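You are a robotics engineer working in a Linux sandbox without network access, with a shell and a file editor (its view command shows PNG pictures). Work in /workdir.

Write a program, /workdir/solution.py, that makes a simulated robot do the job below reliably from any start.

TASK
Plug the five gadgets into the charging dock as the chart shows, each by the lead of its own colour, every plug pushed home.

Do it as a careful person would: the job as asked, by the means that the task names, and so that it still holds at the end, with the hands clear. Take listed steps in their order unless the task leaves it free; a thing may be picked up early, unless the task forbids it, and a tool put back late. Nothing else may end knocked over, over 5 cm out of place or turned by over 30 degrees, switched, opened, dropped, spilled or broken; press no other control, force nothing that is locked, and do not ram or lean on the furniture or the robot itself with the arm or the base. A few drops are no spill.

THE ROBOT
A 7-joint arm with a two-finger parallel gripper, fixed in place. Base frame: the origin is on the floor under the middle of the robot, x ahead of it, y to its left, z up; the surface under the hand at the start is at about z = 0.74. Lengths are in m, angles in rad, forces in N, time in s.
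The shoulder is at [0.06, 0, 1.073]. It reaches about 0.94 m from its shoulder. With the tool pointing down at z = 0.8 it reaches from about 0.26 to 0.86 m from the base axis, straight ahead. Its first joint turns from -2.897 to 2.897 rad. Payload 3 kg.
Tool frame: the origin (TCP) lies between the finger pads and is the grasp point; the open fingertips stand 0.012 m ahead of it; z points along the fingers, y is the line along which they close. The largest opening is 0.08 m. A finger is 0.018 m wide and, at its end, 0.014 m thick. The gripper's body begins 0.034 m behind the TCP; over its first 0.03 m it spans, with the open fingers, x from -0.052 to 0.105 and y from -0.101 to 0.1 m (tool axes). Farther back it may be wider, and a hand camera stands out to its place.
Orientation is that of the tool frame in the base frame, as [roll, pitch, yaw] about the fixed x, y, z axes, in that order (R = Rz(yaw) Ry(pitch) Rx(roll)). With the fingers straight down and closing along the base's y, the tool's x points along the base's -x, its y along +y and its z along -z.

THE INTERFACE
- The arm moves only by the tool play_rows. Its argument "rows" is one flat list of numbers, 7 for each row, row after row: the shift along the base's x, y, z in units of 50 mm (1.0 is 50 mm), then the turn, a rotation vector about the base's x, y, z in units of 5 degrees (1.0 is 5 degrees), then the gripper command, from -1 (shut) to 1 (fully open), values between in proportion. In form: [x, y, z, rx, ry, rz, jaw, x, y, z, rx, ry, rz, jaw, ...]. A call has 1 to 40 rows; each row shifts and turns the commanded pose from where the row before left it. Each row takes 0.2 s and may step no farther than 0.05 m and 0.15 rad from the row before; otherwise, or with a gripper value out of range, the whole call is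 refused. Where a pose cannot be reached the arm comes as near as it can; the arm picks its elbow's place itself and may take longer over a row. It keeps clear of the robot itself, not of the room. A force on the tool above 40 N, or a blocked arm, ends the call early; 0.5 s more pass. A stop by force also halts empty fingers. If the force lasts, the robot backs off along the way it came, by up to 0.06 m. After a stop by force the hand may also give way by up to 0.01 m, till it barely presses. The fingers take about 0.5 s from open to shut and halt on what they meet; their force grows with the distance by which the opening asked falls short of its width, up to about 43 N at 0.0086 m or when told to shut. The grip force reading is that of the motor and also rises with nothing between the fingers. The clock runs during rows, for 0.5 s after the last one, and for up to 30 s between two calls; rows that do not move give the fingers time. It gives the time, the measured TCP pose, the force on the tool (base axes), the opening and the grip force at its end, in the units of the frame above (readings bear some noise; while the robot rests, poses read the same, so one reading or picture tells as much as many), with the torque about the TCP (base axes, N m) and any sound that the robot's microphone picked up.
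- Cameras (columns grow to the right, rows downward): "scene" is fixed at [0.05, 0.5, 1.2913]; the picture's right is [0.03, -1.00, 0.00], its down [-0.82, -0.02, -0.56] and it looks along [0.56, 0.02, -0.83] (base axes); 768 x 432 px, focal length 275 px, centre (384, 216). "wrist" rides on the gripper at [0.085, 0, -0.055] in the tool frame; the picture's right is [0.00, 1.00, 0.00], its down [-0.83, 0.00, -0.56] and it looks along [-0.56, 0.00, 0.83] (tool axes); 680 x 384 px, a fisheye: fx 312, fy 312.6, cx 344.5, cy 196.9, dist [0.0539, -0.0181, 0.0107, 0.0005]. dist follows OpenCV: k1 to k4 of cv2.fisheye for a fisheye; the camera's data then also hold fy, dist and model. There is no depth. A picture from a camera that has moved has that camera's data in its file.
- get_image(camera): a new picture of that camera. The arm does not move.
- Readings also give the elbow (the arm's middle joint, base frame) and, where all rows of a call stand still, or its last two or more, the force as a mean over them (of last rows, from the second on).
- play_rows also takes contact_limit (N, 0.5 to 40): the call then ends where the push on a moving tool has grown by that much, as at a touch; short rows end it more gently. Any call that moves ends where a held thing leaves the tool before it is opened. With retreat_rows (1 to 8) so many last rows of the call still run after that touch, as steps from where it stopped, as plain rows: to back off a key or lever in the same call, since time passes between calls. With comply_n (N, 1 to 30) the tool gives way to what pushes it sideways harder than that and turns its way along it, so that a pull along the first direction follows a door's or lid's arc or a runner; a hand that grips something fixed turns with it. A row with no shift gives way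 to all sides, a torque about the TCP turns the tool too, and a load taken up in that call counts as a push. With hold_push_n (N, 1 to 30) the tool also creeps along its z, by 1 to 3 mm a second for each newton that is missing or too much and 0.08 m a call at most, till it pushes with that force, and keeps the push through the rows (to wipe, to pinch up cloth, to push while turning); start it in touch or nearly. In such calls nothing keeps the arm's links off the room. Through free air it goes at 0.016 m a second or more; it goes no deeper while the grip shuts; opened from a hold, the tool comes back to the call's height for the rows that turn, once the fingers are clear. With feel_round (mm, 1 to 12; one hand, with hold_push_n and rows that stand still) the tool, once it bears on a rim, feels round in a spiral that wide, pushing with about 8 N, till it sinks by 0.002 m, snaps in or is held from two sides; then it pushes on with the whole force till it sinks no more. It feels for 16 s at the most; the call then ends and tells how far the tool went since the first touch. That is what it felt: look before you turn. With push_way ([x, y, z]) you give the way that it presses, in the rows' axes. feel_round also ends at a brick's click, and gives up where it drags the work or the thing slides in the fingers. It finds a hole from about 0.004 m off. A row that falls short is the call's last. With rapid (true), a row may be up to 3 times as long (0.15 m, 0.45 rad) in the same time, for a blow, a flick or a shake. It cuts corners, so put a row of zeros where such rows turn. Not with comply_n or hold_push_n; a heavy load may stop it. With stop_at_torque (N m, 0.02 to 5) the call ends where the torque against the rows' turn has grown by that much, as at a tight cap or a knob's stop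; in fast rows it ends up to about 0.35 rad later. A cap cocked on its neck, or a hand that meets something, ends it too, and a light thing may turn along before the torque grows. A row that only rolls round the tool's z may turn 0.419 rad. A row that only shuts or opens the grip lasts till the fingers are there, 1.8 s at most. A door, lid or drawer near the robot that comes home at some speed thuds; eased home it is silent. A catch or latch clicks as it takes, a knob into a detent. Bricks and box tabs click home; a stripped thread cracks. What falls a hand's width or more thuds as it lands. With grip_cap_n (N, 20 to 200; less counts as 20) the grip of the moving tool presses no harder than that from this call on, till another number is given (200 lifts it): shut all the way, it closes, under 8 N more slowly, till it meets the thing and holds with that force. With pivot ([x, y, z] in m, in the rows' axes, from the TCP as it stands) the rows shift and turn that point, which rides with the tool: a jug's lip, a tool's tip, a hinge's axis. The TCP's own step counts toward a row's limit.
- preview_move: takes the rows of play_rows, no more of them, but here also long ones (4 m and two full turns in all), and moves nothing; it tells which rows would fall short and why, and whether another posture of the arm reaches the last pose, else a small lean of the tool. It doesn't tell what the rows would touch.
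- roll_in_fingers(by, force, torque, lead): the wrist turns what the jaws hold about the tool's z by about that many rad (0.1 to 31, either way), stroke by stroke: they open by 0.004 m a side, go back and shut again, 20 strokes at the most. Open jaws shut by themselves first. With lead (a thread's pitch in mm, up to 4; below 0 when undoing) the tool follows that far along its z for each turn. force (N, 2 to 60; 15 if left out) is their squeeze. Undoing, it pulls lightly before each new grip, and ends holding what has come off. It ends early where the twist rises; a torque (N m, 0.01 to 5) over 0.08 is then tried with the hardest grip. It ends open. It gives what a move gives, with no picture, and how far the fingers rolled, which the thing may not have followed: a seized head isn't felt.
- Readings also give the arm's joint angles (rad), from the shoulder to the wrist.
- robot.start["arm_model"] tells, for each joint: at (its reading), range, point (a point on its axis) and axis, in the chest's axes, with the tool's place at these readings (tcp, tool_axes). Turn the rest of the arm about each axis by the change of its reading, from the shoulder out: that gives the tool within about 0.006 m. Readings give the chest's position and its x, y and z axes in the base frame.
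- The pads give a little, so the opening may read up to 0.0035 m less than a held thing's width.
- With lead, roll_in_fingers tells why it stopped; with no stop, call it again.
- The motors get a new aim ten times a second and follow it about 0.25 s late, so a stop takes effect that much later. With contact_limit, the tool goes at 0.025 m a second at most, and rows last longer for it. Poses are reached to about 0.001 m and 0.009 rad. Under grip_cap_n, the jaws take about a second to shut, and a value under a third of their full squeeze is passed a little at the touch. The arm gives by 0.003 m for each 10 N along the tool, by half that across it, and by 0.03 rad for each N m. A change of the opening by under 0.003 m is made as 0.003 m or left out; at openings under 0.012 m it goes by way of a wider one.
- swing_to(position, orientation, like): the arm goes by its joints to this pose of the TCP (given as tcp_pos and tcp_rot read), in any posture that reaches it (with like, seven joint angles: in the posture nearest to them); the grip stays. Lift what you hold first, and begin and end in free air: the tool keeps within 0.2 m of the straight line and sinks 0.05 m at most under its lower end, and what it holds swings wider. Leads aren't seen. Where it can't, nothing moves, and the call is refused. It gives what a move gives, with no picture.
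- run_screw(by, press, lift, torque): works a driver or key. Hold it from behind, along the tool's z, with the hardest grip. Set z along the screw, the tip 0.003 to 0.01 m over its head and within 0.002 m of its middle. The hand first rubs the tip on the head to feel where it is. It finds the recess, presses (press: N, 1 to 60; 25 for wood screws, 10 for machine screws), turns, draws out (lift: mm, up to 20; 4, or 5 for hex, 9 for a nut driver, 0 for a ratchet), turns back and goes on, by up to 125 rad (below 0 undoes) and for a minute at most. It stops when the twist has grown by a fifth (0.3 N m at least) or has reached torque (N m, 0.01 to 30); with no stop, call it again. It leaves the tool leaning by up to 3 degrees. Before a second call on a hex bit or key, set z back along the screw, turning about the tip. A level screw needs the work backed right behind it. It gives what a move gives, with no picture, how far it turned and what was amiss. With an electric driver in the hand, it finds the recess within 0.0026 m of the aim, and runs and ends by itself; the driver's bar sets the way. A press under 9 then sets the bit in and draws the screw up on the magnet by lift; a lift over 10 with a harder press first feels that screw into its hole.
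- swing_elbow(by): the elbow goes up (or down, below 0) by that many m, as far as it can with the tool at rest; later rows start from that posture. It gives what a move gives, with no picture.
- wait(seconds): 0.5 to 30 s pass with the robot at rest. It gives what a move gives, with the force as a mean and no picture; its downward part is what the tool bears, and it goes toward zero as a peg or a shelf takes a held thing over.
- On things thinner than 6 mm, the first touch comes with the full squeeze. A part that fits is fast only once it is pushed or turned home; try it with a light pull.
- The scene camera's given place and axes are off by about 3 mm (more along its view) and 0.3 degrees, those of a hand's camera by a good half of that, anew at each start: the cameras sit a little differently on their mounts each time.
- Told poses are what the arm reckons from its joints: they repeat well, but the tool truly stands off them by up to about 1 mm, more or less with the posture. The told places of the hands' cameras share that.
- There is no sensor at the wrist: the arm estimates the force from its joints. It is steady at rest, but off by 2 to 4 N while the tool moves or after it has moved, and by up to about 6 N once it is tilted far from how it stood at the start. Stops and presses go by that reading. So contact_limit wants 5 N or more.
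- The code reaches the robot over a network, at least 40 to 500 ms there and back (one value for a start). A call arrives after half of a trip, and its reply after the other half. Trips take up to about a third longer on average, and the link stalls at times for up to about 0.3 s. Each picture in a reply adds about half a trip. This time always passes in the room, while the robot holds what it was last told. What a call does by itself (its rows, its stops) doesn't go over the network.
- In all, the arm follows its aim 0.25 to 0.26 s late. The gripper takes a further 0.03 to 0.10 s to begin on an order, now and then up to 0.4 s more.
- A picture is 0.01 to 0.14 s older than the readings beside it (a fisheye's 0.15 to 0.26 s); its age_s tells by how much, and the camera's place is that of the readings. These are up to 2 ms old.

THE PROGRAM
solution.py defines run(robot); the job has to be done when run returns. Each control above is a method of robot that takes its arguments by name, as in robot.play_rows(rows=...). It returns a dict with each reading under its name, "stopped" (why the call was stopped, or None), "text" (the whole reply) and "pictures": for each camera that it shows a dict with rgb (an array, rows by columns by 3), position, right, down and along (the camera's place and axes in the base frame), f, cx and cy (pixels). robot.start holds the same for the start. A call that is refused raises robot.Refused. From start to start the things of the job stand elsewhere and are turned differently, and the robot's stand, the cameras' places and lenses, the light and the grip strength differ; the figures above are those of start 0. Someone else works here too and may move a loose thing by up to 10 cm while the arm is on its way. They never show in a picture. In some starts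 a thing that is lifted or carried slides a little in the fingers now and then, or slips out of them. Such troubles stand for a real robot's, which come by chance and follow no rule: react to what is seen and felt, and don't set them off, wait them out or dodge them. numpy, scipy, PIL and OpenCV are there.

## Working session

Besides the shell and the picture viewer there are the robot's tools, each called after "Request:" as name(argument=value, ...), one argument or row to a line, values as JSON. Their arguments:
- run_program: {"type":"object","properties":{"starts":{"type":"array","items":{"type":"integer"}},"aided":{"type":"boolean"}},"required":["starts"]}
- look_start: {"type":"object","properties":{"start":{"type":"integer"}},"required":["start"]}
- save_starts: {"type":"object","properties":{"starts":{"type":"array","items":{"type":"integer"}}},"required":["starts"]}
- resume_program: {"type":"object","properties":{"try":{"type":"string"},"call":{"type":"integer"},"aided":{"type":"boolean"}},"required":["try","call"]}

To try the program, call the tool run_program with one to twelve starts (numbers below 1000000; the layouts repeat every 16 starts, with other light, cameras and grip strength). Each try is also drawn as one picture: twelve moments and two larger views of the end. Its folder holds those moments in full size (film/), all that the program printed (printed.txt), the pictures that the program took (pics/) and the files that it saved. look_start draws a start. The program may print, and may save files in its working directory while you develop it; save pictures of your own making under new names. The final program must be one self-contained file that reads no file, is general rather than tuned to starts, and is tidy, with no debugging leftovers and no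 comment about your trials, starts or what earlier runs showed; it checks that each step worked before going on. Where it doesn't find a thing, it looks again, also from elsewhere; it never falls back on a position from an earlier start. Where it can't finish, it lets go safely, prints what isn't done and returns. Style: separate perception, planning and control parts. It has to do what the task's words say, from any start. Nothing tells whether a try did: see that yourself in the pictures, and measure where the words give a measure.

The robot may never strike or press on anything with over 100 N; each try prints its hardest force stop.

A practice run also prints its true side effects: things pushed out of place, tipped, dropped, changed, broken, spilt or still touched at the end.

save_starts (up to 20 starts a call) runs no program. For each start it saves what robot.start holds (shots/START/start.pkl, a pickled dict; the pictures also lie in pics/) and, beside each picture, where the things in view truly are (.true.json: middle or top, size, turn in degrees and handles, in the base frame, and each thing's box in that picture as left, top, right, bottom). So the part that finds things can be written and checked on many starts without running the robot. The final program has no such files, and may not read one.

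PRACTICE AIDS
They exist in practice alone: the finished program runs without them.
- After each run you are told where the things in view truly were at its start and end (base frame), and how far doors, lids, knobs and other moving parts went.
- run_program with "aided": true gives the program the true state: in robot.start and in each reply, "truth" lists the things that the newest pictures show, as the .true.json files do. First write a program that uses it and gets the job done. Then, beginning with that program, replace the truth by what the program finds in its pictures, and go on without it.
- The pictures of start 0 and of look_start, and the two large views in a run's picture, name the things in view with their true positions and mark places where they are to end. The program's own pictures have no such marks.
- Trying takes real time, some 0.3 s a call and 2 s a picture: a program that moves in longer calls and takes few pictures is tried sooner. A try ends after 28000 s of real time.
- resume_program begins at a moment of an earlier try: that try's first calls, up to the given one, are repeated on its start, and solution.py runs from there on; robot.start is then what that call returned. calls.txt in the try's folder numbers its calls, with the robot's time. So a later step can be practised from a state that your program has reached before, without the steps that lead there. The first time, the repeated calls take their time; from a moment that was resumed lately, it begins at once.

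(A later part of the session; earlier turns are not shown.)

View /workdir/dev/a.png

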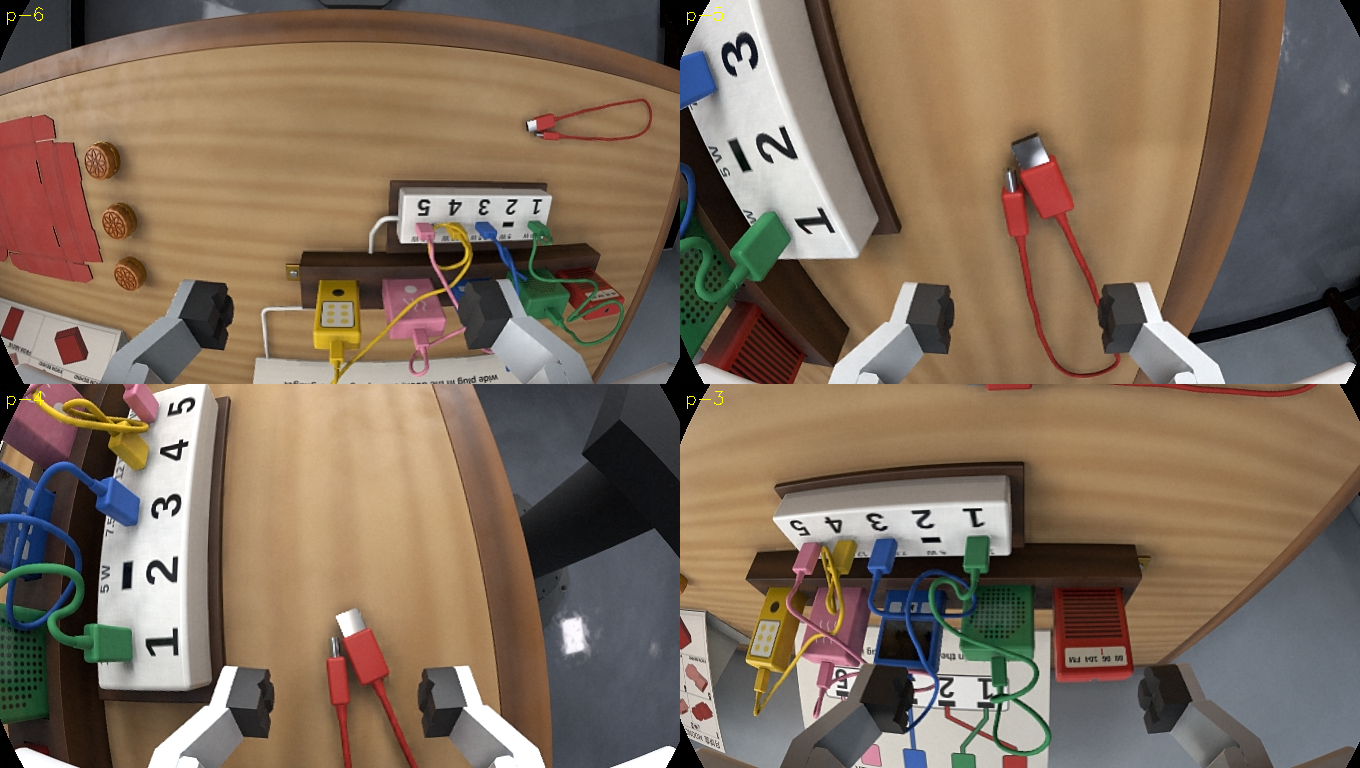

